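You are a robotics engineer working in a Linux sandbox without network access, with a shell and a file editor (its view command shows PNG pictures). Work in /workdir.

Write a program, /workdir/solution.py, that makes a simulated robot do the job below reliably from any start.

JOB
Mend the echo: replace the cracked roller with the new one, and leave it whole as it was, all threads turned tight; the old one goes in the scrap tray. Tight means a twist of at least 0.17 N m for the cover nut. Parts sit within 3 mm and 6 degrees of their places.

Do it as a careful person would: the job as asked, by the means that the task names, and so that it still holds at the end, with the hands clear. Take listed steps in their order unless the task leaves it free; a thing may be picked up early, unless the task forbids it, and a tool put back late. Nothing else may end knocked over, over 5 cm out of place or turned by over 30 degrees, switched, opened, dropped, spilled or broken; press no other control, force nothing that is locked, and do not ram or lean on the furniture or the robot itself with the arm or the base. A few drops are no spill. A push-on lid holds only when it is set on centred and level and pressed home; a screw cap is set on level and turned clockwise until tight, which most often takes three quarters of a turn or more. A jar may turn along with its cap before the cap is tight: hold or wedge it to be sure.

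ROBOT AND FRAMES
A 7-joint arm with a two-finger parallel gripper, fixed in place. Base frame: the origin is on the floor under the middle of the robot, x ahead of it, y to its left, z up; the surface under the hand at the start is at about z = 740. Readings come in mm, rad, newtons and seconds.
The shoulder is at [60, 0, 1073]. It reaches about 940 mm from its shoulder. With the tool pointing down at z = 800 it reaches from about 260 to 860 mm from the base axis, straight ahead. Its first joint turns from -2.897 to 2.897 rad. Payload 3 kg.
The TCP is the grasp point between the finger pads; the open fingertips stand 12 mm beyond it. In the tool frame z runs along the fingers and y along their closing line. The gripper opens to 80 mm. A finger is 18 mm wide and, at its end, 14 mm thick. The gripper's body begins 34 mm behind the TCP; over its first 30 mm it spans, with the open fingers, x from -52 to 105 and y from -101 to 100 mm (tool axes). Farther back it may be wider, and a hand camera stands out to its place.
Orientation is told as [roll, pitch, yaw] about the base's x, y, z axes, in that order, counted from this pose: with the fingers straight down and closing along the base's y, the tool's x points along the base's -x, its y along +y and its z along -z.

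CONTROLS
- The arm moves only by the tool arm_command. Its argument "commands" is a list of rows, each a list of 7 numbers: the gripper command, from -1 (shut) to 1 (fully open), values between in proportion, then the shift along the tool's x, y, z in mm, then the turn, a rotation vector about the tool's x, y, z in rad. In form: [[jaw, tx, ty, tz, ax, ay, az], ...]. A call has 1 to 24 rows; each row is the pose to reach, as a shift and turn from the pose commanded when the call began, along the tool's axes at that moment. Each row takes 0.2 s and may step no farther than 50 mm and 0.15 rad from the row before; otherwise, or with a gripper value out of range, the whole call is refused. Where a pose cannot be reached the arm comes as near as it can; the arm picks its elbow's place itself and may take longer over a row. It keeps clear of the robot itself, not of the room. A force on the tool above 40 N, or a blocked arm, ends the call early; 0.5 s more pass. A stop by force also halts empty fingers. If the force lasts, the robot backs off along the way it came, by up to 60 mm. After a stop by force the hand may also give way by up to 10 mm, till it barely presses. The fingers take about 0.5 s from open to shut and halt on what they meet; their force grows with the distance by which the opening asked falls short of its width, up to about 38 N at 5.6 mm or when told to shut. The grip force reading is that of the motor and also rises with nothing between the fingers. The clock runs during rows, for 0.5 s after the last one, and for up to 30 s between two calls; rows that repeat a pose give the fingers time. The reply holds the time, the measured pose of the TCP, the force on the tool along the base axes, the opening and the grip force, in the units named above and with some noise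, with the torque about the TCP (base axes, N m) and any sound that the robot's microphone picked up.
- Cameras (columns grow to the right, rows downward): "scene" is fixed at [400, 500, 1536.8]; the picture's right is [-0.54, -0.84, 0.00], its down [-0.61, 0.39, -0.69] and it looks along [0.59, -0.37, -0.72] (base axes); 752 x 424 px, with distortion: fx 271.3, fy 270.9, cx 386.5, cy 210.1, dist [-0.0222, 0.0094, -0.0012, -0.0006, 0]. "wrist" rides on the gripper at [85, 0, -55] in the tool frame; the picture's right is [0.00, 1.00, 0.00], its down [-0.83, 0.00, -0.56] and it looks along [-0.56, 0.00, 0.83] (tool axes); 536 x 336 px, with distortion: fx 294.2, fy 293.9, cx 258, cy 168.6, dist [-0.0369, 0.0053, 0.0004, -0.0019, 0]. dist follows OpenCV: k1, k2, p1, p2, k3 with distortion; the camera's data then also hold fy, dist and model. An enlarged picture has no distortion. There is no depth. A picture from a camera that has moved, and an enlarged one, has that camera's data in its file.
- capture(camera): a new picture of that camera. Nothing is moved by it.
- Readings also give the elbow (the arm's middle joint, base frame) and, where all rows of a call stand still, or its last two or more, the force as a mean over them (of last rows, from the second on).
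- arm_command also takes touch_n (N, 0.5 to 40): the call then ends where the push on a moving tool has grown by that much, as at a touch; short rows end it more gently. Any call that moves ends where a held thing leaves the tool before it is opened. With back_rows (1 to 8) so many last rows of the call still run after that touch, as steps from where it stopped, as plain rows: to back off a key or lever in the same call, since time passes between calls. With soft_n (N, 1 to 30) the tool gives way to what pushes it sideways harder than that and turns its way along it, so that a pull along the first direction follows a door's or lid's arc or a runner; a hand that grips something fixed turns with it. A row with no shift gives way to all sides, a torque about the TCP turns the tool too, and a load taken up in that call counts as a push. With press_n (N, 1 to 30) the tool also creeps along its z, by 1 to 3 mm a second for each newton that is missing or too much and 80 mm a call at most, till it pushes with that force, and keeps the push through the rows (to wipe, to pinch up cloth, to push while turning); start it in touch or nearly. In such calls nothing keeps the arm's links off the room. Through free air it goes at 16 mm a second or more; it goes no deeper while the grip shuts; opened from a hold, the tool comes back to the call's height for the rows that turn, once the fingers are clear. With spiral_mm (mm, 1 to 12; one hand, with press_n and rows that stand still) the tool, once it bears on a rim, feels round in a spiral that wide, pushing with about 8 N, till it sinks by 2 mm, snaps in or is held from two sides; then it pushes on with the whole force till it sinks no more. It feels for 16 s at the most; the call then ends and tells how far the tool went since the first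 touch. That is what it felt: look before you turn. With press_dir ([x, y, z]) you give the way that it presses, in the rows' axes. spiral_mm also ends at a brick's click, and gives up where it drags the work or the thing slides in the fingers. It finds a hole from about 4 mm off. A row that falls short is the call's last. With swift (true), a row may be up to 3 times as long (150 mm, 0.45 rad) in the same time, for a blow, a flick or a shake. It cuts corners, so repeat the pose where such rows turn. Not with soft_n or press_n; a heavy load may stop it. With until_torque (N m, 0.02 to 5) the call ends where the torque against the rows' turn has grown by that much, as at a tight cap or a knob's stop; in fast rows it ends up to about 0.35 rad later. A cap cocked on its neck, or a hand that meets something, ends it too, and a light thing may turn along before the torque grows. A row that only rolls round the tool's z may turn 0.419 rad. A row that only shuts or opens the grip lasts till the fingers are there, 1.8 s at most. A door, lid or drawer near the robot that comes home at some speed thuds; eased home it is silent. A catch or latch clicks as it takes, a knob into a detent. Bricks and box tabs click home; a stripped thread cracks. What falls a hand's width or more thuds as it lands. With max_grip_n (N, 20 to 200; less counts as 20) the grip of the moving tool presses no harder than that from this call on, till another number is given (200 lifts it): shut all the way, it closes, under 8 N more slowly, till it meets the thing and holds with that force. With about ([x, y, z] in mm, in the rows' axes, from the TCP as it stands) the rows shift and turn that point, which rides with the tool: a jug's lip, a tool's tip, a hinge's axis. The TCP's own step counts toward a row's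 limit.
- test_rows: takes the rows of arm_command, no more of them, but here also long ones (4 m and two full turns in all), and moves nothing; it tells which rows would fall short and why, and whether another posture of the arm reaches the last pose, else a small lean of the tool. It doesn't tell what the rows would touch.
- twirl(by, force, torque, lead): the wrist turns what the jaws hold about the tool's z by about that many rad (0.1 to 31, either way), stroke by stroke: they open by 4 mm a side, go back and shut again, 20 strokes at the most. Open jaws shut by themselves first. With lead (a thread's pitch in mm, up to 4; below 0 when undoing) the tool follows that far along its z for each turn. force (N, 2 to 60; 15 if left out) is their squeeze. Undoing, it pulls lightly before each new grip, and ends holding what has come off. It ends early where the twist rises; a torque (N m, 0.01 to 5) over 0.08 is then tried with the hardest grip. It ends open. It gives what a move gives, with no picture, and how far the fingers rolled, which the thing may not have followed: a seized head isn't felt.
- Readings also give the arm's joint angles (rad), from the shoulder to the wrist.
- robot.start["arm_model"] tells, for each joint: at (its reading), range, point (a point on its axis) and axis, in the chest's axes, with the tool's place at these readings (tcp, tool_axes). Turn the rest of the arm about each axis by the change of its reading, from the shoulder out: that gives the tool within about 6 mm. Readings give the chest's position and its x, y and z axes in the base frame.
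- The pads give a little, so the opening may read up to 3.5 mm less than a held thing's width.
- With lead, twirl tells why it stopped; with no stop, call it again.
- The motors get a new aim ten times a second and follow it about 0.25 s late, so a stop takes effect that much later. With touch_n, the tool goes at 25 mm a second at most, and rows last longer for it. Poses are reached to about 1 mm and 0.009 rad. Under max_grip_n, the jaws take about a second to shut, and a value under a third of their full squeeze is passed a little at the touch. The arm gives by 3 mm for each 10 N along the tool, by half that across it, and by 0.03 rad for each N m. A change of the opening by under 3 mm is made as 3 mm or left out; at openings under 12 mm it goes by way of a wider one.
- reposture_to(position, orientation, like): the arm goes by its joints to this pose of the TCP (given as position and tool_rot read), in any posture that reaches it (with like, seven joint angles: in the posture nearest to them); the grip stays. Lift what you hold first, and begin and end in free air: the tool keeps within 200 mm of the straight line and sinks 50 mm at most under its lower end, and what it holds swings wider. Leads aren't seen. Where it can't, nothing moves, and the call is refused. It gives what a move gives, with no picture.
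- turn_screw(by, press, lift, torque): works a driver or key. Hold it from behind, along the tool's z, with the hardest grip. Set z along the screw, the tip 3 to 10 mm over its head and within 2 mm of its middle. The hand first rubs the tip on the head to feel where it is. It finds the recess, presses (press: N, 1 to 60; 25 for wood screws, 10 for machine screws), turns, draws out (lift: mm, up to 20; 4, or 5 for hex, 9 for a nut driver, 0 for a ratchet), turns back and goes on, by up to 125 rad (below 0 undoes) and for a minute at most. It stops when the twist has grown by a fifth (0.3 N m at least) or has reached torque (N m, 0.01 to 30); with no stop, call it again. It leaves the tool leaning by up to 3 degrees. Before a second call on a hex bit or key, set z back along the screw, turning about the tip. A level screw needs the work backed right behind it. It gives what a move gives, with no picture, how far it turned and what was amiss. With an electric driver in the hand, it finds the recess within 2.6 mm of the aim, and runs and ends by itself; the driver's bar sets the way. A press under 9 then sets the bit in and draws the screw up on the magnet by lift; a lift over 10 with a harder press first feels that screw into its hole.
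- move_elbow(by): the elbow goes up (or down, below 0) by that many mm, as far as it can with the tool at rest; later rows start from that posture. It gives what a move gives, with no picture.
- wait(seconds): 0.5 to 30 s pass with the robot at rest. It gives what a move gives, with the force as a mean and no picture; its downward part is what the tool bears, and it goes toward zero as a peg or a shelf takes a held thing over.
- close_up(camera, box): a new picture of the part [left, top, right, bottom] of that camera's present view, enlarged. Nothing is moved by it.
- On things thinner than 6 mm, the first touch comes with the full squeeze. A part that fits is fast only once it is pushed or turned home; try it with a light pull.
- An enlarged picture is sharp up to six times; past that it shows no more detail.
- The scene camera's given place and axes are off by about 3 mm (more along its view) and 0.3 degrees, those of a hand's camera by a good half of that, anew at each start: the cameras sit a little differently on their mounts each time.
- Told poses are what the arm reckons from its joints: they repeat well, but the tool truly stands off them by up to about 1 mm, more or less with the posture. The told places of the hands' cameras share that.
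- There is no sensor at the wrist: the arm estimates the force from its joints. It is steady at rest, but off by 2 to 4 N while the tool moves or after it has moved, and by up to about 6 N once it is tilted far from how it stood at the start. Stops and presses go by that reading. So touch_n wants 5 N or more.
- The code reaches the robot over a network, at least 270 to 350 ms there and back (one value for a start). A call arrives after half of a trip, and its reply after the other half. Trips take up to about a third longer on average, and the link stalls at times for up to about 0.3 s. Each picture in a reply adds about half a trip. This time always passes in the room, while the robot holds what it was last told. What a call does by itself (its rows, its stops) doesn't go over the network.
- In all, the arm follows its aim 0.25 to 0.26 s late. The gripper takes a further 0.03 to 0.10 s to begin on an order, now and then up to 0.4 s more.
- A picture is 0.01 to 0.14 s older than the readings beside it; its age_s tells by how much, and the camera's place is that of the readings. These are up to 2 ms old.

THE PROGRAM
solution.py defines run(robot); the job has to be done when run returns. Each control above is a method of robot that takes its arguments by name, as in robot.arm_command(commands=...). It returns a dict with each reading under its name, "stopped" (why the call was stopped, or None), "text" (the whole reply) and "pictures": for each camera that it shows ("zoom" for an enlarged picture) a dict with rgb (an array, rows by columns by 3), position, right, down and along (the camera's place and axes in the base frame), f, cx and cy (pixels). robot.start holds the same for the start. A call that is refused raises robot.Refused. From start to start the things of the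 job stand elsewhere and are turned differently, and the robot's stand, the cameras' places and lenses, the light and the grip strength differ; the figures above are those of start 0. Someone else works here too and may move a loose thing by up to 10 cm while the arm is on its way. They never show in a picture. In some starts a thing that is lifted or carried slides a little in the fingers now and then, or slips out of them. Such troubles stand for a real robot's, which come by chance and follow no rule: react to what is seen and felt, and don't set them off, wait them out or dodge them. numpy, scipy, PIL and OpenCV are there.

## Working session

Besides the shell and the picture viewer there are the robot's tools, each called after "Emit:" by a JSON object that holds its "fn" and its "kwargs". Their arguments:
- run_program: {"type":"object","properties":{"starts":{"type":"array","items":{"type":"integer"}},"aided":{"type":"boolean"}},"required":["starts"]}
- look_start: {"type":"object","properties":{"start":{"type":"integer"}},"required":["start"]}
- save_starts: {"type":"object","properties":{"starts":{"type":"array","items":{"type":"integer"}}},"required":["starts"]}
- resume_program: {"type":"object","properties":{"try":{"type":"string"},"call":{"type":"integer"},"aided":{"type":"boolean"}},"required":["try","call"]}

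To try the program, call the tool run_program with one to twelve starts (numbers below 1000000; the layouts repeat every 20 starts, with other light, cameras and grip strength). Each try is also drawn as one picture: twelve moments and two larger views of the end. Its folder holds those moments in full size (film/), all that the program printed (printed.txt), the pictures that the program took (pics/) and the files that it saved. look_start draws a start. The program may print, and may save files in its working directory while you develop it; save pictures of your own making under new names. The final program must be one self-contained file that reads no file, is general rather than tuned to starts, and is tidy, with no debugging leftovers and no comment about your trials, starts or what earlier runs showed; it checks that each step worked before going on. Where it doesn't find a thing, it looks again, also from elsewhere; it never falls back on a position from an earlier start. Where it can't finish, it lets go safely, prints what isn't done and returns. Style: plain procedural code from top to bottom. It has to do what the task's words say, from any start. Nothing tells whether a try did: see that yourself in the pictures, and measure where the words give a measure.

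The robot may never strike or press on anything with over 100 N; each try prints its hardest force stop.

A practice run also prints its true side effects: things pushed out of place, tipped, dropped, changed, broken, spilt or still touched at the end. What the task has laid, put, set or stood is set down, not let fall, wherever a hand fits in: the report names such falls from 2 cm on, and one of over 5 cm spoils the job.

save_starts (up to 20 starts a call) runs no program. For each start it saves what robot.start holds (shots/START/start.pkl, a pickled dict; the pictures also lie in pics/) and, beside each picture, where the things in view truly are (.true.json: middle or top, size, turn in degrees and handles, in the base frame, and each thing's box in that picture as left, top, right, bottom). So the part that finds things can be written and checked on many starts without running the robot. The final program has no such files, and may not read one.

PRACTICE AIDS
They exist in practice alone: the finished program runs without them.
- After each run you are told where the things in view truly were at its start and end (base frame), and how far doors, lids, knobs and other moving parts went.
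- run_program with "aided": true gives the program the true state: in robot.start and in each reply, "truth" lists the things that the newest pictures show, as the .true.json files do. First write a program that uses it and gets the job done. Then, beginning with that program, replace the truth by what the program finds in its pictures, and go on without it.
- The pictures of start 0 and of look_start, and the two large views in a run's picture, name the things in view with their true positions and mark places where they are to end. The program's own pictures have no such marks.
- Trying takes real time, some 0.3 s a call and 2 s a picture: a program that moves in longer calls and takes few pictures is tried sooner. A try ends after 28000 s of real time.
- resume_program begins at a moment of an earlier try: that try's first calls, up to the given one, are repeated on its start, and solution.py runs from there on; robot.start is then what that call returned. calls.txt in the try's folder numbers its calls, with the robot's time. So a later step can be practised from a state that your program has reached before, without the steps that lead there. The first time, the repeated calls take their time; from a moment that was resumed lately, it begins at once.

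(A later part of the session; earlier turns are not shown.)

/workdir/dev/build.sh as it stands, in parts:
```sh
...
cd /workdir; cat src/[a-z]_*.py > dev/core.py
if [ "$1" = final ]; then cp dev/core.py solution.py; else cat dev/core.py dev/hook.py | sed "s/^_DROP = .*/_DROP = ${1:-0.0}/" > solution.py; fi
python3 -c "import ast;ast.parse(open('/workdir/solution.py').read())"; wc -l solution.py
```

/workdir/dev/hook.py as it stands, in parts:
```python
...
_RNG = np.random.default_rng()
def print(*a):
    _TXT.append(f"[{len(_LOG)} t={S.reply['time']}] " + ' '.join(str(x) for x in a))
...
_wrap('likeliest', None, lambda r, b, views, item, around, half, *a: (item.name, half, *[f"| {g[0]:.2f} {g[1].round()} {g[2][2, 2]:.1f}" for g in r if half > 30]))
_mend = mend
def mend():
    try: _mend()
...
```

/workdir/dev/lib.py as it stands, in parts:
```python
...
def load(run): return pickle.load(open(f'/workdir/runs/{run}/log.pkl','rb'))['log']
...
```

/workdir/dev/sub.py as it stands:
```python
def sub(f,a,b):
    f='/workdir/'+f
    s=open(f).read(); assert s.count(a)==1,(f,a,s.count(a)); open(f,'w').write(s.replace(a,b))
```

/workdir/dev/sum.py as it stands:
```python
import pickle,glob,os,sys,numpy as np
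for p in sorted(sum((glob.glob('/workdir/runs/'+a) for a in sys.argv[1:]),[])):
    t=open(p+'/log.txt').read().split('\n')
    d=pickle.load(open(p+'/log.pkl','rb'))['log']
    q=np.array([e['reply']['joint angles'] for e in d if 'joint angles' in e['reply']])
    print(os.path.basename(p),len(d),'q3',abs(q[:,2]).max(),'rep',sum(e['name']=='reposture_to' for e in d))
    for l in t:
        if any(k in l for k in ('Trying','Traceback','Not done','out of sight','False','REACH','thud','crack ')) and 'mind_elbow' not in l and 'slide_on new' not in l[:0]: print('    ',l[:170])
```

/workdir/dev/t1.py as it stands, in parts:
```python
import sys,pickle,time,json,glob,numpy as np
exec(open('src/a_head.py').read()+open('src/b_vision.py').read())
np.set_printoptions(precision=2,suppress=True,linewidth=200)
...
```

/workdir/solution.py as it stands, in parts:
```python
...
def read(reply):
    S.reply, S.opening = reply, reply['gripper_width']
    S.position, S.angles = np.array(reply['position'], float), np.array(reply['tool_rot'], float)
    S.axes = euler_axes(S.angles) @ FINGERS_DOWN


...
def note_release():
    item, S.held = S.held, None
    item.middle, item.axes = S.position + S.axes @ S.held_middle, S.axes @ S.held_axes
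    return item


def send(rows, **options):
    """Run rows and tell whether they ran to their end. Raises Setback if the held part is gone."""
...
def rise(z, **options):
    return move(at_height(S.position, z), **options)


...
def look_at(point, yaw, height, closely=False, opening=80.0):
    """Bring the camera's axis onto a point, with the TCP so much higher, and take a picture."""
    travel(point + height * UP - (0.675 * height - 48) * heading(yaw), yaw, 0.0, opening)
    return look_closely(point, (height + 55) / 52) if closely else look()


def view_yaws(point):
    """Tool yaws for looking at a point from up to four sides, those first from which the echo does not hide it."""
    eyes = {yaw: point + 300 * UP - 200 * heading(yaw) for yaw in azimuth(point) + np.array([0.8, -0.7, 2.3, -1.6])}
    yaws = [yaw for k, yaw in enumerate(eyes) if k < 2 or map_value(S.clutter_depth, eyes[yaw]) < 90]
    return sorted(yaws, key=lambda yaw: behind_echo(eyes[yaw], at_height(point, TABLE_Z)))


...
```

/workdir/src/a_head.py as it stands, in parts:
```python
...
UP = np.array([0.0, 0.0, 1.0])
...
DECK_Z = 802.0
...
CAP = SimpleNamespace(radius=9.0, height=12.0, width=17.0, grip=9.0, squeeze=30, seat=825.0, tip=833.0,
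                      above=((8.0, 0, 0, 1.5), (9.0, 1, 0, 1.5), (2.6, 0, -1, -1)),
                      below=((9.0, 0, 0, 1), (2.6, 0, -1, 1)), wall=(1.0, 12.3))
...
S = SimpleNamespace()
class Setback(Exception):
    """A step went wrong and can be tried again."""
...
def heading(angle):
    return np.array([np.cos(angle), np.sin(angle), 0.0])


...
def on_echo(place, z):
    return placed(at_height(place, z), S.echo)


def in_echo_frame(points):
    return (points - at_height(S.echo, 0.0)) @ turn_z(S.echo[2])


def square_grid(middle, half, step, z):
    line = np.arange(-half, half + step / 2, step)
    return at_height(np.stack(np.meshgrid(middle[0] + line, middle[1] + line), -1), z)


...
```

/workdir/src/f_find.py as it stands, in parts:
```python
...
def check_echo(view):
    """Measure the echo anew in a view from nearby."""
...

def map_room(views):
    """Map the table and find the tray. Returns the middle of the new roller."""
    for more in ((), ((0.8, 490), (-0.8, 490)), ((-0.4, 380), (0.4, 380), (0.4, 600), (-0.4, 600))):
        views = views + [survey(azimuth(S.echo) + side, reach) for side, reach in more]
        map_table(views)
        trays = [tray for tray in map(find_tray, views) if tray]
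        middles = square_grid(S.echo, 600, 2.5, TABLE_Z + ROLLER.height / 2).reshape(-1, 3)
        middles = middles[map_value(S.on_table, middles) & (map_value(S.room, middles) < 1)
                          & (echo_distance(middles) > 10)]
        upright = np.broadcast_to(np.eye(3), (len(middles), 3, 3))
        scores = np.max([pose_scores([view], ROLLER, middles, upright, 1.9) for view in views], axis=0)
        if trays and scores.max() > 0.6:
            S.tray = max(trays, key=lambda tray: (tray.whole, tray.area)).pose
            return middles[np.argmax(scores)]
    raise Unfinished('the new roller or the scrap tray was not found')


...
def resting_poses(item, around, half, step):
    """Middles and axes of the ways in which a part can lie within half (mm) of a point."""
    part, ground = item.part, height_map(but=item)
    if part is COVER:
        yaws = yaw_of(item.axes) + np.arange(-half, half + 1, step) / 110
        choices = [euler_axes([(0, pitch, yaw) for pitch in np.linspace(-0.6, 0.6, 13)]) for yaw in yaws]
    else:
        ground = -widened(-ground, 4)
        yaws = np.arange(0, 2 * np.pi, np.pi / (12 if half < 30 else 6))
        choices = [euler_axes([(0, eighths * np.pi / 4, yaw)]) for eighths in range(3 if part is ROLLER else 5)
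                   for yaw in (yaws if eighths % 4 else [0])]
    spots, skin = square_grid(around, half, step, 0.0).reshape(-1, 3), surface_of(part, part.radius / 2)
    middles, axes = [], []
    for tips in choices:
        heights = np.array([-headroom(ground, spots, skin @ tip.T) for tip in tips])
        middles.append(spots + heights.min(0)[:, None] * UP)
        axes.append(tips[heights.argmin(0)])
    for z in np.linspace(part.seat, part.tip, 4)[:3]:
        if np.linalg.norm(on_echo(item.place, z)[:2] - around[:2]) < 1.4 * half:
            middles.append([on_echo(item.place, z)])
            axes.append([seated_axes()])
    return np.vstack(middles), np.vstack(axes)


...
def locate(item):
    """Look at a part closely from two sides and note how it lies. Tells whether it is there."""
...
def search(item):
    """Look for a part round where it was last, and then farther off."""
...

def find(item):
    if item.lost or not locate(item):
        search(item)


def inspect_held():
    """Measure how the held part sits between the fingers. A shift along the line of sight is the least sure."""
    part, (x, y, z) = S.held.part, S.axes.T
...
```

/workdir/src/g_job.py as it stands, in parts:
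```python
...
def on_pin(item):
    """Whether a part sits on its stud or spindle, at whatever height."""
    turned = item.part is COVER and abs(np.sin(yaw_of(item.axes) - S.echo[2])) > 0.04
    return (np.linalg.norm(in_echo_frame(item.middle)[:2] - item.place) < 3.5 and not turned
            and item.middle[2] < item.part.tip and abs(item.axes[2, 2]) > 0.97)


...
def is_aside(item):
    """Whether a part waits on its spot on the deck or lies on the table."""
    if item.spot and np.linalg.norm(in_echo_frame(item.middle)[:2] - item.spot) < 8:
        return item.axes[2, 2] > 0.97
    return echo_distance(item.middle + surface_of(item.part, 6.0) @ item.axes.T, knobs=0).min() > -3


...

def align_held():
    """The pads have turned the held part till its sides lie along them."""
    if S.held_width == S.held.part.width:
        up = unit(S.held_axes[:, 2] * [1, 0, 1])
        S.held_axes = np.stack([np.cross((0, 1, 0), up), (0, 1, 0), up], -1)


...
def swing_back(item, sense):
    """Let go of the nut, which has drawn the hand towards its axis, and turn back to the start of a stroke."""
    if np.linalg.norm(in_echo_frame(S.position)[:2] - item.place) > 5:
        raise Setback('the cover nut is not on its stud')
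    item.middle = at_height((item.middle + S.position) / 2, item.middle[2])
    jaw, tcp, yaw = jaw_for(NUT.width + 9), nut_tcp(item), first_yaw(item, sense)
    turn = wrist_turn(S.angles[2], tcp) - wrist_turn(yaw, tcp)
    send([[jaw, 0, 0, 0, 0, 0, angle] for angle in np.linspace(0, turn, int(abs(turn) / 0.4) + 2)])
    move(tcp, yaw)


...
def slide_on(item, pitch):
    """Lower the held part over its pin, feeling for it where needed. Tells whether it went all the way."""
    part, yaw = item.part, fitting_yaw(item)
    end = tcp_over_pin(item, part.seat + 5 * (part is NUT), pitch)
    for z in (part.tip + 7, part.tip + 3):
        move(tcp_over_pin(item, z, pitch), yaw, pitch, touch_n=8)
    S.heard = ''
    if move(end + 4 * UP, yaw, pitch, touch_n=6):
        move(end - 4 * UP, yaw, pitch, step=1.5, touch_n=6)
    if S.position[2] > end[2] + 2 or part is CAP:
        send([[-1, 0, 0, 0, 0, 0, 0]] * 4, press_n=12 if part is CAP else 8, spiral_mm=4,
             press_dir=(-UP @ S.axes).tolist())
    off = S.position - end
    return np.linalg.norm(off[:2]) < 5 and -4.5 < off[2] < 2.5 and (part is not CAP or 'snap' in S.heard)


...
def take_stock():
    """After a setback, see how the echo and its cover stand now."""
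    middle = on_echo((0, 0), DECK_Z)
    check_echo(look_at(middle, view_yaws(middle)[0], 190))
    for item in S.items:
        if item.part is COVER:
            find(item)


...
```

```bash
cd /workdir && python3 - <<'E'
import pickle,glob,numpy as np,os,collections
np.set_printoptions(precision=1,suppress=True,linewidth=200)
tot=collections.Counter(); lifts=collections.defaultdict(list)
for p in sorted(glob.glob('runs/03[145]*')+glob.glob('runs/02[23]*')):
    d=pickle.load(open(p+'/log.pkl','rb'))['log']
    held=None
    for k,e in enumerate(d):
        if 'state' in e and e['state']['held']: held=e['state']['held']
        if 'inspect_held' in e['stack']: tot[held]+=1
        if 'spiral_mm' in e['kw']:
            r=e['reply']; pr=d[k-1]['reply']
            dp=np.array(r['position'])-pr['position']
            if held!='roller cap' or np.linalg.norm(dp[:2])>1.5:
                print(os.path.basename(p),k,held,pr['position'][2],dp,round(r['time']-pr['time'],1),(r['stopped'] or '')[17:70], r['text'].split('first touch')[-1][:80].replace('\n',' ') if 'first touch' in r['text'] else '')
        if e['stack'][-5:-3]==['grasp','rise']:
            r=e['reply']; pr=d[k-1]['reply']
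            lifts[round(pr['gripper_width']/4)*4].append((round(r['position'][2]-pr['position'][2],1),r['wrist_force'][2]))
print(tot)
for w,v in lifts.items(): v=np.array(v); print(w,len(v),v.min(0),v.max(0),np.sort(v[:,1])[:5])
E
```

```text
022_start103 217 new roller 833.0 [ -0.7  -0.4 -14.5] 3.6  it sank and bears again, or is held from two sides;  : [-0.8, -0.6, -14.1] chest position: [-0.0, -0.0, 1073.1] chest axes: [[1.0, 0.
022_start104 266 head cover 845.7 [ -1.8   0.2 -13.4] 5.9  it sank and bears again, or is held from two sides;  : [-1.4, 0.7, 0.0] chest position: [-0.0, 0.0, 1072.9] chest axes: [[1.0, 0.0, 0
022_start105 238 roller cap 841.2 [-2.  -2.  -8.4] 5.4  it sank and bears again, or is held from two sides;  : [-2.3, -1.8, -8.1] chest position: [0.0, 0.1, 1072.9] chest axes: [[1.0, 0.0, 
022_start105 290 cover nut 863.1 [  3.7  -9.3 -11.4] 13.8  it sank and bears again, or is held from two sides;  : [3.6, -9.6, -11.2] chest position: [-0.1, 0.1, 1072.9] chest axes: [[1.0, 0.0,
022_start107 219 new roller 833.1 [  1.2   0.4 -14.4] 6.6  it sank and bears again, or is held from two sides;  : [0.6, 0.5, 0.1] chest position: [-0.1, 0.0, 1073.0] chest axes: [[1.0, 0.0, 0.
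022_start109 284 head cover 845.2 [  1.8  -0.3 -14.1] 6.6  it sank and bears again, or is held from two sides;  : [1.3, 0.4, -0.2] chest position: [0.2, -0.1, 1072.9] chest axes: [[1.0, 0.0, 0
022_start109 310 cover nut 863.2 [ 0.9  0.8 -6.3] 5.9  it sank and bears again, or is held from two sides;  : [-0.1, 0.0, -0.2] chest position: [0.1, -0.1, 1072.9] chest axes: [[1.0, 0.0, 
022_start110 232 new roller 833.7 [  0.7   1.8 -14.2] 6.6  it sank and bears again, or is held from two sides;  : [0.9, 1.6, -14.0] chest position: [0.1, -0.0, 1072.9] chest axes: [[1.0, 0.0, 
022_start111 290 cover nut 862.7 [-0.8  0.  -5.5] 4.1  it sank and bears again, or is held from two sides;  : [-0.1, 0.0, -0.1] chest position: [-0.1, 0.0, 1072.9] chest axes: [[1.0, 0.0, 
023_start112 209 new roller 833.9 [  1.8  -0.8 -14.6] 4.7  it sank and bears again, or is held from two sides;  : [1.7, -0.6, -14.6] chest position: [-0.2, 0.0, 1073.0] chest axes: [[1.0, 0.0,
023_start113 285 cover nut 862.1 [-0.5 -0.6 -5.9] 6.6  it sank and bears again, or is held from two sides;  : [0.0, 0.0, -0.2] chest position: [-0.0, 0.2, 1072.8] chest axes: [[1.0, 0.0, 0
023_start116 213 new roller 835.8 [ -0.4  -0.6 -13.6] 8.5  it sank and bears again, or is held from two sides;  : [-0.5, -0.7, 0.0] chest position: [-0.1, -0.0, 1072.9] chest axes: [[1.0, -0.0
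023_start118 300 cover nut 862.7 [ 0.8 -0.6 -5.9] 4.6  it sank and bears again, or is held from two sides;  : [-0.2, -0.2, -0.1] chest position: [0.0, -0.1, 1073.1] chest axes: [[1.0, 0.0,
023_start119 215 new roller 833.5 [  0.9   0.8 -14.7] 5.3  it sank and bears again, or is held from two sides;  : [0.6, 0.6, -14.5] chest position: [-0.2, -0.1, 1073.0] chest axes: [[1.0, 0.0,
023_start119 360 cover nut 861.6 [-0.4  0.1 -5.4] 7.0  it sank and bears again, or is held from two sides;  : [0.0, -0.1, -0.2] chest position: [-0.2, -0.1, 1073.0] chest axes: [[1.0, 0.00
031_start53 367 cover nut 862.2 [ 0.   0.5 -5.5] 5.9  it sank and bears again, or is held from two sides;  : [-0.1, 0.1, -0.3] chest position: [-0.1, 0.1, 1073.0] chest axes: [[1.0, 0.0, 
034_start121 290 cover nut 863.1 [-1.4  0.4 -6. ] 3.5  it sank and bears again, or is held from two sides;  : [-2.0, -0.1, -6.2] chest position: [-0.0, -0.0, 1072.9] chest axes: [[1.0, 0.0
034_start123 225 new roller 833.8 [  0.6  -1.4 -14.5] 5.5  it sank and bears again, or is held from two sides;  : [0.2, -1.3, -14.6] chest position: [0.2, 0.1, 1073.0] chest axes: [[1.0, 0.0, 
034_start131 213 new roller 833.1 [ -0.1  -1.  -14.7] 3.8  it sank and bears again, or is held from two sides;  : [-0.1, -0.9, -14.5] chest position: [-0.0, 0.0, 1072.8] chest axes: [[1.0, 0.0
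035_start144 216 new roller 833.1 [  0.6   0.5 -14.4] 4.6  it sank and bears again, or is held from two sides;  : [0.9, 0.5, -14.5] chest position: [0.1, 0.0, 1073.0] chest axes: [[1.0, 0.0, -
035_start145 294 cover nut 861.9 [-2.6 -2.2 -5.6] 9.7  it sank and bears again, or is held from two sides;  : [-2.3, -1.9, -0.2] chest position: [0.0, 0.0, 1073.0] chest axes: [[1.0, 0.000
035_start148 216 new roller 833.8 [ -2.   -0.4 -14.6] 3.7  it sank and bears again, or is held from two sides;  : [-1.6, -0.3, -14.5] chest position: [0.0, -0.1, 1072.8] chest axes: [[1.0, 0.0
035_start149 383 cover nut 861.7 [-1.4 -0.4 -5.6] 18.1  : [-0.6, -0.5, -0.2] chest position: [-0.2, -0.1, 1073.1] chest axes: [[1.0, 0.0
035_start150 229 new roller 835.9 [ -0.2   0.8 -14.4] 5.1  it sank and bears again, or is held from two sides;  : [-0.3, 0.8, -14.6] chest position: [0.1, 0.1, 1072.8] chest axes: [[1.0, 0.0, 
035_start152 288 cover nut 862.9 [-3.  -2.9 -5.7] 17.6  : [-2.4, -3.0, -0.6] chest position: [0.1, -0.1, 1073.2] chest axes: [[1.0, 0.0,
035_start153 362 cover nut 863.1 [-1.4  0.6 -6.3] 5.0  it sank and bears again, or is held from two sides;  : [-1.7, 0.6, -6.2] chest position: [0.2, -0.1, 1072.8] chest axes: [[1.0, 0.0, 
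035_start154 265 head cover 847.9 [ -1.6   0.1 -14.2] 5.2  it sank and bears again, or is held from two sides;  : [-2.0, -0.3, -14.0] chest position: [0.0, -0.1, 1072.9] chest axes: [[1.0, 0.0
035_start156 210 new roller 832.5 [ -0.7   1.7 -14.6] 6.7  it sank and bears again, or is held from two sides;  : [-0.7, 1.6, -14.6] chest position: [-0.1, -0.0, 1073.1] chest axes: [[1.0, 0.0
Counter({'cover nut': 89, 'new roller': 45, 'roller cap': 45, 'head cover': 44})
48 95 [14.1 -4.1] [15.8  1.7] [-4.1 -3.7 -3.3 -3.1 -3.1]
16 95 [13.9 -3.6] [15.9  2. ] [-3.6 -3.5 -3.2 -2.6 -2.6]
32 87 [14.1 -3.4] [15.7  1.3] [-3.4 -3.3 -3.  -2.9 -2.7]
28 15 [14.3 -2.2] [15.4  2.3] [-2.2 -1.8 -1.7 -1.5 -1.2]
24 95 [  3.8 -22.5] [15.9  1.8] [-22.5 -20.5  -3.8  -3.8  -3.6]
```

```bash
cd /workdir && rm -rf src_v35 && cp -r src src_v35 && python3 - <<'E'
exec(open('dev/sub.py').read())
sub('src/g_job.py','''    return (np.linalg.norm(in_echo_frame(item.middle)[:2] - item.place) < 3.5 and not turned
            and item.middle[2] < item.part.tip and abs(item.axes[2, 2]) > 0.97)
''','''    return (echo_offset(item.middle, item.place) < 5 and not turned
            and item.middle[2] < item.part.tip and abs(item.axes[2, 2]) > 0.97)
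''')
sub('src/g_job.py',"if item.spot and np.linalg.norm(in_echo_frame(item.middle)[:2] - item.spot) < 8:","if item.spot and echo_offset(item.middle, item.spot) < 8:")
sub('src/g_job.py',"if np.linalg.norm(in_echo_frame(S.position)[:2] - item.place) > 5:","if echo_offset(S.position, item.place) > 6:")
sub('src/a_head.py','''def square_grid(''','''def echo_offset(point, place):
    """How far a point is from being over a place on the echo."""
    return np.linalg.norm(in_echo_frame(point)[:2] - place)


def square_grid(''')
sub('src/f_find.py',"if np.linalg.norm(on_echo(item.place, z)[:2] - around[:2]) < 1.4 * half:","if echo_offset(around, item.place) < 1.4 * half:")
sub('src/f_find.py','''def map_room(views):''','''def look_over_echo():
    middle = on_echo((0, 0), DECK_Z)
    check_echo(look_at(middle, view_yaws(middle)[0], 190))


def map_room(views):''')
sub('src/f_find.py','''def find(item):
    if item.lost or not locate(item):
        search(item)
''','''def find(item):
    """Note how a part lies now. If it seems a little off its pin, it may be the echo that has shifted."""
    if item.lost or not locate(item):
        search(item)
    if 2 < echo_offset(item.middle, item.place) < 14:
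        look_over_echo()
''')
sub('src/g_job.py','''    middle = on_echo((0, 0), DECK_Z)
    check_echo(look_at(middle, view_yaws(middle)[0], 190))
    for item''','''    look_over_echo()
    for item''')
sub('src/g_job.py','''    align_held()
    rise(S.position[2] + 15, step=6)
''','''    align_held()
    if not rise(S.position[2] + 15, step=6, touch_n=35 if item.part is CAP else 12):
        note_release()
        raise Setback(f'the {item.name} does not come loose')
''')
sub('src/g_job.py','''    if S.position[2] > end[2] + 2 or part is CAP:
        send([[-1, 0, 0, 0, 0, 0, 0]] * 4, press_n=12 if part is CAP else 8, spiral_mm=4,
             press_dir=(-UP @ S.axes).tolist())
''','''    pressing = dict(press_n=12 if part is CAP else 8, press_dir=(-UP @ S.axes).tolist())
    if S.position[2] > end[2] + 2 and part is not CAP:
        send([[-1, 0, 0, 0, 0, 0, 0]] * 10, **pressing)
    if S.position[2] > end[2] + 2 or part is CAP:
        send([[-1, 0, 0, 0, 0, 0, 0]] * 4, spiral_mm=4, **pressing)
''')
sub('dev/hook.py',"_mend = mend\n","""_ERR = 0.0
_slide = slide_on
def slide_on(item, pitch):
    if _ERR:
        e = _RNG.uniform(0.3, 1) * _ERR * heading(_RNG.uniform(0, 7)); S.echo = S.echo + e; print('   ERR', e)
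    return _slide(item, pitch)
_mend = mend
""")
E
sed -i 's|sed "s/^_DROP = .\*/_DROP = ${1:-0.0}/"|sed "s/^_DROP = .*/_DROP = ${1:-0.0}/; s/^_ERR = .*/_ERR = ${2:-0.0}/"|' dev/build.sh; cat dev/build.sh; dev/build.sh 0.0 1.8; grep -n "^_ERR\|^_DROP" solution.py
```

```text
#!/bin/sh
cd /workdir; cat src/[a-z]_*.py > dev/core.py
if [ "$1" = final ]; then cp dev/core.py solution.py; else cat dev/core.py dev/hook.py | sed "s/^_DROP = .*/_DROP = ${1:-0.0}/; s/^_ERR = .*/_ERR = ${2:-0.0}/" > solution.py; fi
python3 -c "import ast;ast.parse(open('/workdir/solution.py').read())"; wc -l solution.py
1549 solution.py
1483:_DROP = 0.0
1530:_ERR = 1.8
```

Emit:
{"fn": "run_program", "kwargs": {"starts": [145,152,149,141,143,147], "aided": true}}

```text
start 145: the program ran to its end; ended at 941 s after 439 calls; force stops 0; side effects: none; picture: runs/036_start145/film.png
truly, at the start (base frame, mm): tape echo middle [616.0, 295.0, 794.0], turned -45.0 degrees; new roller middle [509.0, 153.0, 747.0], turned 70.0 degrees; head cover middle [602.0, 282.0, 826.0], turned -45.0 degrees; cover nut middle [533.0, 351.0, 844.0], turned -45.0 degrees; cover nut middle [671.0, 212.0, 844.0], turned -45.0 degrees; scrap tray top [834.0, 134.0, 744.0], turned -45.0 degrees; caddy middle [328.0, 470.0, 766.0], turned -45.0 degrees; duster middle [163.0, 666.0, 756.0], its own corners [[71.0, 738.0, 742.0], [91.0, 634.0, 741.0], [169.0, 541.0, 741.0], [215.0, 709.0, 741.0]], 29% lying open; head cleaner bottle middle [304.0, 679.0, 780.0], turned -45.0 degrees
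truly, at the end (base frame, mm): tape echo middle [614.0, 294.0, 794.0], turned -45.0 degrees; head cover middle [601.0, 281.0, 826.0], turned -45.0 degrees; cover nut middle [531.0, 350.0, 844.0], turned 85.0 degrees; cover nut middle [670.0, 211.0, 844.0], turned -77.0 degrees; cracked roller middle [831.0, 135.0, 751.0], turned -60.0 degrees; scrap tray top [834.0, 134.0, 744.0], turned -45.0 degrees; scrap tray middle [834.0, 134.0, 753.0], turned -45.0 degrees; echo leaflet middle [870.0, 391.0, 873.0], turned -48.0 degrees
[436 t=936.8] The new roller is in, the echo is closed and the cracked roller is in the scrap tray.

start 152: the program ran to its end; ended at 916 s after 431 calls; force stops 0; side effects: none; picture: runs/036_start152/film.png
truly, at the start (base frame, mm): tape echo middle [590.0, 407.0, 794.0], turned -44.0 degrees; new roller middle [388.0, 383.0, 747.0], turned 180.0 degrees; head cover middle [576.0, 393.0, 826.0], turned -44.0 degrees; cover nut middle [506.0, 461.0, 844.0], turned -44.0 degrees; cover nut middle [647.0, 325.0, 844.0], turned -44.0 degrees; scrap tray top [764.0, 276.0, 744.0], turned -45.0 degrees
truly, at the end (base frame, mm): tape echo middle [588.0, 405.0, 794.0], turned -44.0 degrees; head cover middle [575.0, 392.0, 826.0], turned -44.0 degrees; cover nut middle [504.0, 459.0, 844.0], turned -95.0 degrees; cover nut middle [645.0, 323.0, 844.0], turned -68.0 degrees; cracked roller middle [766.0, 281.0, 751.0], turned 45.0 degrees; scrap tray top [764.0, 276.0, 744.0], turned -45.0 degrees; scrap tray middle [764.0, 276.0, 753.0], turned -45.0 degrees; echo leaflet middle [793.0, 575.0, 873.0], turned -49.0 degrees
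[428 t=912.0] The new roller is in, the echo is closed and the cracked roller is in the scrap tray.

start 149: the program ran to its end; ended at 985 s after 451 calls; force stops 0; side effects: none; picture: runs/036_start149/film.png
truly, at the start (base frame, mm): tape echo middle [525.0, 142.0, 794.0], turned -42.0 degrees; new roller middle [617.0, 290.0, 747.0], turned 86.0 degrees; head cover middle [512.0, 128.0, 826.0], turned -42.0 degrees; cover nut middle [439.0, 193.0, 844.0], turned -42.0 degrees; cover nut middle [585.0, 63.0, 844.0], turned -42.0 degrees; scrap tray top [522.0, 387.0, 744.0], turned 138.0 degrees
truly, at the end (base frame, mm): tape echo middle [524.0, 142.0, 794.0], turned -42.0 degrees; head cover middle [510.0, 127.0, 826.0], turned -42.0 degrees; cracked roller middle [526.0, 398.0, 751.0], turned -12.0 degrees; scrap tray top [522.0, 388.0, 744.0], turned 138.0 degrees; scrap tray middle [522.0, 388.0, 753.0], turned 138.0 degrees; echo leaflet middle [786.0, 512.0, 873.0], turned -46.0 degrees; caddy middle [222.0, 505.0, 766.0], turned -45.0 degrees
[448 t=980.6] The new roller is in, the echo is closed and the cracked roller is in the scrap tray.

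start 141: the program ran to its end; ended at 932 s after 436 calls; force stops 0; side effects: none; picture: runs/036_start141/film.png
truly, at the start (base frame, mm): tape echo middle [631.0, 260.0, 794.0], turned -34.0 degrees; new roller middle [574.0, 113.0, 747.0], turned -79.0 degrees; head cover middle [620.0, 244.0, 826.0], turned -34.0 degrees; cover nut middle [539.0, 299.0, 844.0], turned -34.0 degrees; cover nut middle [701.0, 189.0, 844.0], turned -34.0 degrees; scrap tray top [799.0, 99.0, 744.0], turned -45.0 degrees
truly, at the end (base frame, mm): tape echo middle [629.0, 259.0, 794.0], turned -34.0 degrees; head cover middle [619.0, 242.0, 826.0], turned -35.0 degrees; cover nut middle [537.0, 298.0, 844.0], turned -71.0 degrees; cover nut middle [699.0, 187.0, 844.0], turned 109.0 degrees; cracked roller middle [814.0, 89.0, 751.0], turned -120.0 degrees; scrap tray top [800.0, 99.0, 744.0], turned -45.0 degrees; scrap tray middle [800.0, 99.0, 753.0], turned -45.0 degrees; echo leaflet middle [874.0, 389.0, 873.0], turned -41.0 degrees
[433 t=928.1] The new roller is in, the echo is closed and the cracked roller is in the scrap tray.

start 143: the program ran to its end; ended at 967 s after 439 calls; force stops 0; side effects: none; picture: runs/036_start143/film.png
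truly, at the start (base frame, mm): tape echo middle [528.0, 130.0, 794.0], turned -52.0 degrees; new roller middle [676.0, 237.0, 747.0], turned 88.0 degrees; head cover middle [512.0, 118.0, 826.0], turned -52.0 degrees; cover nut middle [452.0, 195.0, 844.0], turned -52.0 degrees; cover nut middle [573.0, 41.0, 844.0], turned -52.0 degrees; scrap tray top [799.0, 99.0, 744.0], turned -45.0 degrees
truly, at the end (base frame, mm): tape echo middle [526.0, 129.0, 794.0], turned -52.0 degrees; head cover middle [510.0, 117.0, 826.0], turned -51.0 degrees; cover nut middle [450.0, 194.0, 844.0], turned -76.0 degrees; cover nut middle [572.0, 40.0, 844.0], turned -83.0 degrees; cracked roller middle [802.0, 103.0, 751.0], turned -60.0 degrees; scrap tray top [799.0, 99.0, 744.0], turned -45.0 degrees; scrap tray middle [799.0, 99.0, 753.0], turned -45.0 degrees; echo leaflet middle [821.0, 387.0, 873.0], turned -40.0 degrees
[436 t=963.0] The new roller is in, the echo is closed and the cracked roller is in the scrap tray.

start 147: the program ran to its end; ended at 1341 s after 490 calls; force stops 0; side effects: none; picture: runs/036_start147/film.png
truly, at the start (base frame, mm): tape echo middle [461.0, 182.0, 794.0], turned -42.0 degrees; new roller middle [331.0, 336.0, 747.0], turned -138.0 degrees; head cover middle [448.0, 168.0, 826.0], turned -42.0 degrees; cover nut middle [375.0, 233.0, 844.0], turned -42.0 degrees; cover nut middle [521.0, 102.0, 844.0], turned -42.0 degrees; scrap tray top [533.0, 371.0, 744.0], turned 173.0 degrees
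truly, at the end (base frame, mm): tape echo middle [461.0, 182.0, 794.0], turned -42.0 degrees; new roller middle [474.0, 143.0, 811.0], turned -56.0 degrees; head cover middle [659.0, 224.0, 750.0], turned -53.0 degrees; roller cap middle [474.0, 143.0, 825.0], turned -34.0 degrees; cover nut middle [448.0, 237.0, 809.0], turned 33.0 degrees; cover nut middle [522.0, 173.0, 809.0], turned 63.0 degrees; cracked roller middle [534.0, 376.0, 751.0], turned 129.0 degrees; scrap tray top [533.0, 371.0, 744.0], turned 173.0 degrees; echo leaflet middle [784.0, 489.0, 873.0], turned -51.0 degrees; scrap tray middle [533.0, 371.0, 753.0], turned 173.0 degrees
[487 t=1307.1] Not done: the head cover was not found. Not in place: cover nut, cover nut, head cover
```

```bash
cd /workdir; python3 dev/sum.py '036*'; grep -h "ERR\|slide_on" runs/036*/log.txt | grep -v "!!" | cut -c1-100 | paste - - | awk '{$1="";$2="";print}' | cut -c1-150; grep -n "head cover\|Trying\|!!" runs/036_start147/log.txt | grep -v mind_elbow | cut -c1-220
```

```text
036_start141 436 q3 0.703 rep 0
036_start143 439 q3 0.782 rep 0
036_start145 439 q3 0.764 rep 0
036_start147 490 q3 0.939 rep 0
     [267 t=564.7] Trying again: the head cover slipped out of the fingers
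     [298 t=670.4] Trying again: the fingers met something on their way down
     [317 t=721.5] Trying again: the fingers met something on their way down
     [337 t=774.6] Trying again: the fingers met something on their way down
     [357 t=827.0] Trying again: the fingers met something on their way down
     [376 t=875.4] Trying again: the fingers met something on their way down
     Traceback (most recent call last):
     [487 t=1307.1] Not done: the head cover was not found. Not in place: cover nut, cover nut, head cover
036_start149 451 q3 0.661 rep 0
036_start152 431 q3 0.764 rep 0
  ERR [-0.39 1.44 0. ] [217 t=473.0] slide_on new roller True [ 0.18 -1.28 -0.28] 0.0
  ERR [0.96 0.36 0. ] [244 t=516.3] slide_on roller cap True [-0.67 -0.01 -0.49] 0.0
  ERR [-0.91 0.18 0. ] [268 t=568.7] slide_on head cover True [0.11 0.34 0.45] 0.0
  ERR [ 0.48 -0.77 0. ] [294 t=633.7] slide_on cover nut True [-0.44 0.61 -0.19] 0.0
  ERR [ 1.33 -0.99 0. ] [366 t=781.5] slide_on cover nut True [-0.84 0.09 0.09] 0.0
  ERR [-0.43 0.35 0. ] [216 t=477.9] slide_on new roller True [ 0.26 -0.11 0.15] 0.0
  ERR [-0.48 1.29 0. ] [241 t=518.5] slide_on roller cap True [ 0.93 -1.49 -0.34] 0.0
  ERR [-1.26 0.04 0. ] [265 t=570.0] slide_on head cover True [ 0.74 -0.68 0.86] 0.0
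  ERR [ 0.38 -0.68 0. ] [292 t=641.7] slide_on cover nut True [-0.24 0.49 -0.01] 0.0
  ERR [ 0.69 -1.64 0. ] [367 t=809.0] slide_on cover nut True [-0.19 1.61 -0.04] 0.0
  ERR [-0.77 -0.77 0. ] [218 t=480.7] slide_on new roller True [ 1.39 0.28 -0.34] 0.0
  ERR [ 0.37 -0.46 0. ] [244 t=523.6] slide_on roller cap True [ 0.31 0.57 -0.41] 0.0
  ERR [-0.57 0.19 0. ] [269 t=576.9] slide_on head cover True [0.09 0.89 0.57] 0.0
  ERR [1.27 0.17 0. ] [296 t=646.6] slide_on cover nut True [-2.35 0.15 -0.15] 0.0
  ERR [ 0.7 -0.03 0. ] [371 t=793.8] slide_on cover nut True [-1.19 -0.02 -0.08] 0.0
  ERR [0.72 0.36 0. ] [220 t=477.3] slide_on new roller True [-1.08 -1.02 0.56] 0.0
  ERR [ 0.51 -0.43 0. ] [248 t=521.3] slide_on roller cap True [ 0.24 0.92 -0.33] 0.0
  ERR [-0.47 -0.31 0. ] [235 t=512.0] slide_on new roller True [ 0.12 -0.03 -0.06] 0.0
  ERR [-1.65 -0.66 0. ] [260 t=553.7] slide_on roller cap True [ 1.43 1.32 -0.6 ] 0.0
  ERR [-0.21 0.66 0. ] [284 t=607.3] slide_on head cover True [0.58 0.41 0.47] 0.0
  ERR [-0.75 1.11 0. ] [310 t=673.1] slide_on cover nut True [-0.09 -0.7 0.6 ] 0.0
  ERR [-0.52 -0.82 0. ] [382 t=830.6] slide_on cover nut True [0.27 0.31 0.09] 0.0
  ERR [-0.79 -0.93 0. ] [213 t=460.7] slide_on new roller True [0.87 0.94 0.19] 0.0
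  ERR [ 0.6 -1.59 0. ] [240 t=503.7] slide_on roller cap True [-0.86 2.14 -0.24] 0.0
  ERR [0.77 1.3 0. ] [265 t=560.1] slide_on head cover True [-2.02 1.17 -0.01] 0.0
  ERR [-0.97 -0.15 0. ] [291 t=622.5] slide_on cover nut True [ 0.12 -0.17 -0.11] 0.0
  ERR [-0.91 -0.09 0. ] [363 t=768.5] slide_on cover nut True [0.09 0.03 0.09] 0.0
9:[133 t=294.6]   likeliest head cover 16
10:[133 t=294.6]   best_pose head cover 0.79 [447.69 167.49 826.  ] [-0.72 -0.68  0.  ] tilt 0
11:[133 t=294.6]   choose_grasp head cover 2.4 [0.  0.  5.5] 2.0 0.0 50 49.5
13:[140 t=319.6]   choose_place head cover 19.3 [703.48 232.61 755.7 ] 1.62 -0.0
14:[149 t=338.0]   likeliest head cover 16
15:[149 t=338.0]   best_pose head cover 0.69 [706.89 234.52 750.  ] [2.77 2.34 0.  ] tilt 0
19:[162 t=369.6]    !! mend>bring>grasp>rise>move>follow>send None pop [474.7, 143.8, 849.6] 
31:[220 t=472.3]    !! mend>bring>fit>slide_on>slide_on>send stopped in row 4: it sank and bears again, or is held from two sides; the commanded pose is now the measured o None [473.7, 142.6, 818.7] 
39:[248 t=518.7]    !! mend>bring>fit>slide_on>slide_on>send stopped in row 4: it sank and bears again, or is held from two sides; the commanded pose is now the measured o snap [474.9, 143.5, 834.0] 
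42:[258 t=536.8]   likeliest head cover 16
43:[258 t=536.8]   best_pose head cover 0.68 [706.66 234.69 750.  ] [-0.23  0.17  0.  ] tilt 0
44:[258 t=536.8]   choose_grasp head cover 1.8 [0.  0.  5.5] 1.62 0.0 50 49.5
45:[267 t=562.2]    !! mend>put_cover_on>bring>fit>carry>follow>send stopped in row 8: the held thing left the tool; the commanded pose is now the measured one None [611.1, 209.5, 848.3] 
46:[267 t=564.7] Trying again: the head cover slipped out of the fingers
50:[284 t=598.9]   likeliest head cover 120 | 0.58 [659. 222. 750.] 1.0 | 0.30 [679. 194. 750.] 1.0 | 0.29 [607. 190. 812.] 1.0 | 0.29 [643. 210. 750.] 1.0 | 0.27 [635. 254. 750.] 1.0
51:[288 t=634.4]   likeliest head cover 16
52:[288 t=634.4]   best_pose head cover 0.65 [659.68 223.29 750.  ] [0.86 1.31 0.  ] tilt 0
53:[292 t=650.2]   likeliest head cover 16
54:[292 t=650.2]   best_pose head cover 0.7 [659.7  223.35 750.  ] [0.02 0.06 0.  ] tilt 0
55:[292 t=650.2]   choose_grasp head cover 1029.8 [0.  0.  5.5] 1.85 0.0 50 49.5
56:[298 t=670.4] Trying again: the fingers met something on their way down
58:[307 t=683.5]   likeliest head cover 16
59:[307 t=683.5]   best_pose head cover 0.7 [659.61 223.22 750.  ] [ 0.07 -1.37  0.  ] tilt 0
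60:[311 t=698.5]   likeliest head cover 16
61:[311 t=698.5]   best_pose head cover 0.71 [659.66 223.28 750.  ] [0.05 0.06 0.  ] tilt 0
62:[311 t=698.5]   choose_grasp head cover 1049.0 [0.  0.  5.5] 1.85 -0.2 50 49.5
63:[317 t=721.5] Trying again: the fingers met something on their way down
65:[326 t=734.8]   likeliest head cover 16
66:[326 t=734.8]   best_pose head cover 0.72 [659.38 223.28 750.  ] [-0.21 -0.89  0.  ] tilt 0
67:[330 t=750.0]   likeliest head cover 16
68:[330 t=750.0]   best_pose head cover 0.7 [659.6  223.35 750.  ] [0.22 0.06 0.  ] tilt 0
69:[330 t=750.0]   choose_grasp head cover 1054.8 [0. 0. 7.] 1.85 -0.42 50 49.5
71:[337 t=774.6] Trying again: the fingers met something on their way down
73:[346 t=788.0]   likeliest head cover 16
74:[346 t=788.0]   best_pose head cover 0.71 [659.5  223.44 750.  ] [-0.41 -0.82  0.  ] tilt 0
75:[350 t=803.2]   likeliest head cover 16
76:[350 t=803.2]   best_pose head cover 0.71 [659.55 223.3  750.  ] [ 0.05 -0.14  0.  ] tilt 0
77:[350 t=803.2]   choose_grasp head cover 1057.6 [0.  0.  5.5] 1.85 0.2 50 49.5
79:[357 t=827.0] Trying again: the fingers met something on their way down
81:[366 t=840.4]   likeliest head cover 16
82:[366 t=840.4]   best_pose head cover 0.71 [659.68 223.3  750.  ] [ 0.12 -1.24  0.  ] tilt 0
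83:[370 t=855.7]   likeliest head cover 16
84:[370 t=855.7]   best_pose head cover 0.7 [659.83 223.34 750.  ] [0.14 0.04 0.  ] tilt 0
85:[370 t=855.7]   choose_grasp head cover 1059.8 [0.  0.  5.5] 1.85 0.0 50 49.5
86:[376 t=875.4] Trying again: the fingers met something on their way down
89:[387 t=891.1]   likeliest head cover 16
90:[387 t=891.1]   best_pose head cover 0.7 [659.71 223.56 750.  ] [-0.24 -0.42  0.  ] tilt 0
91:[397 t=921.0]   likeliest head cover 120 | 0.65 [660. 224. 750.] 1.0 | 0.30 [684. 192. 750.] 1.0 | 0.28 [632. 244. 756.] 1.0 | 0.26 [608. 192. 812.] 1.0 | 0.26 [588. 168. 812.] 1.0
92:[401 t=959.9]   likeliest head cover 16
93:[401 t=959.9]   best_pose head cover 0.67 [659.72 223.42 750.  ] [-0.23 -0.57  0.  ] tilt 0
94:[405 t=975.0]   likeliest head cover 16
95:[405 t=975.0]   best_pose head cover 0.26 [682.01 192.88 750.  ] [-1.94  0.89  0.  ] tilt 0
96:[409 t=990.4]   likeliest head cover 16
97:[409 t=990.4]   best_pose head cover 0.26 [634.75 251.96 750.  ] [ 2.79  7.97 -6.  ] tilt 0
98:[415 t=1007.2]   likeliest head cover 16
99:[415 t=1007.2]   best_pose head cover 0.17 [591.88 201.95 812.  ] [-16.07   9.97   0.  ] tilt 0
100:[419 t=1021.6]   likeliest head cover 16
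101:[419 t=1021.6]   best_pose head cover 0.17 [598.07 182.29 813.79] [10.12 14.3   1.79] tilt 6
103:[429 t=1051.3]   likeliest head cover 120 | 0.39 [577.  78. 824.] 0.8 | 0.39 [553.  38. 817.] 0.8 | 0.38 [537.  54. 831.] 0.8 | 0.38 [589.  66. 810.] 0.8 | 0.35 [557.  94. 845.] 0.8
104:[433 t=1089.8]   likeliest head cover 16
105:[433 t=1089.8]   best_pose head cover 0.13 [576.56  92.02 812.  ] [ -0.02  13.99 -11.98] tilt 0
106:[437 t=1104.7]   likeliest head cover 16
107:[437 t=1104.7]   best_pose head cover 0.16 [536.59  48.43 808.88] [-16.    10.39  -8.15] tilt 6
108:[441 t=1119.8]   likeliest head cover 16
109:[441 t=1119.8]   best_pose head cover 0.16 [530.82  58.14 812.  ] [ -5.76   4.11 -18.93] tilt 0
110:[445 t=1134.4]   likeliest head cover 16
111:[445 t=1134.4]   best_pose head cover 0.1 [576.49  69.97 793.86] [-12.1    3.93 -16.22] tilt 34
112:[450 t=1150.0]   likeliest head cover 16
113:[450 t=1150.0]   best_pose head cover 0.15 [542.81 106.89 846.14] [-13.78  12.86   1.31] tilt 17
114:[460 t=1179.1]   likeliest head cover 120 | 0.27 [494. 243. 827.] 1.0 | 0.25 [458. 279. 820.] 1.0 | 0.24 [626. 271. 756.] 1.0 | 0.24 [474. 231. 822.] 1.0 | 0.23 [462. 303. 821.] 1.0
115:[465 t=1219.0]   likeliest head cover 16
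116:[465 t=1219.0]   best_pose head cover 0.24 [478.23 226.89 823.98] [-15.45 -16.39  -3.05] tilt 6
117:[475 t=1250.0]   likeliest head cover 120 | 0.24 [539. -29. 750.] 1.0 | 0.24 [711. 147. 750.] 1.0 | 0.21 [507. -25. 780.] 0.9 | 0.21 [531. -21. 773.] 1.0 | 0.19 [691. 123. 750.] 1.0
119:[487 t=1307.1]   likeliest head cover 120 | 0.25 [705. 461. 750.] 1.0 | 0.22 [573. 345. 756.] 1.0 | 0.21 [681. 485. 750.] 1.0 | 0.20 [777. 369. 750.] 1.0 | 0.19 [585. 357. 767.] 1.0
141:<run_path>.Missing: the head cover was not found
143:[487 t=1307.1] Not done: the head cover was not found. Not in place: cover nut, cover nut, head cover
```

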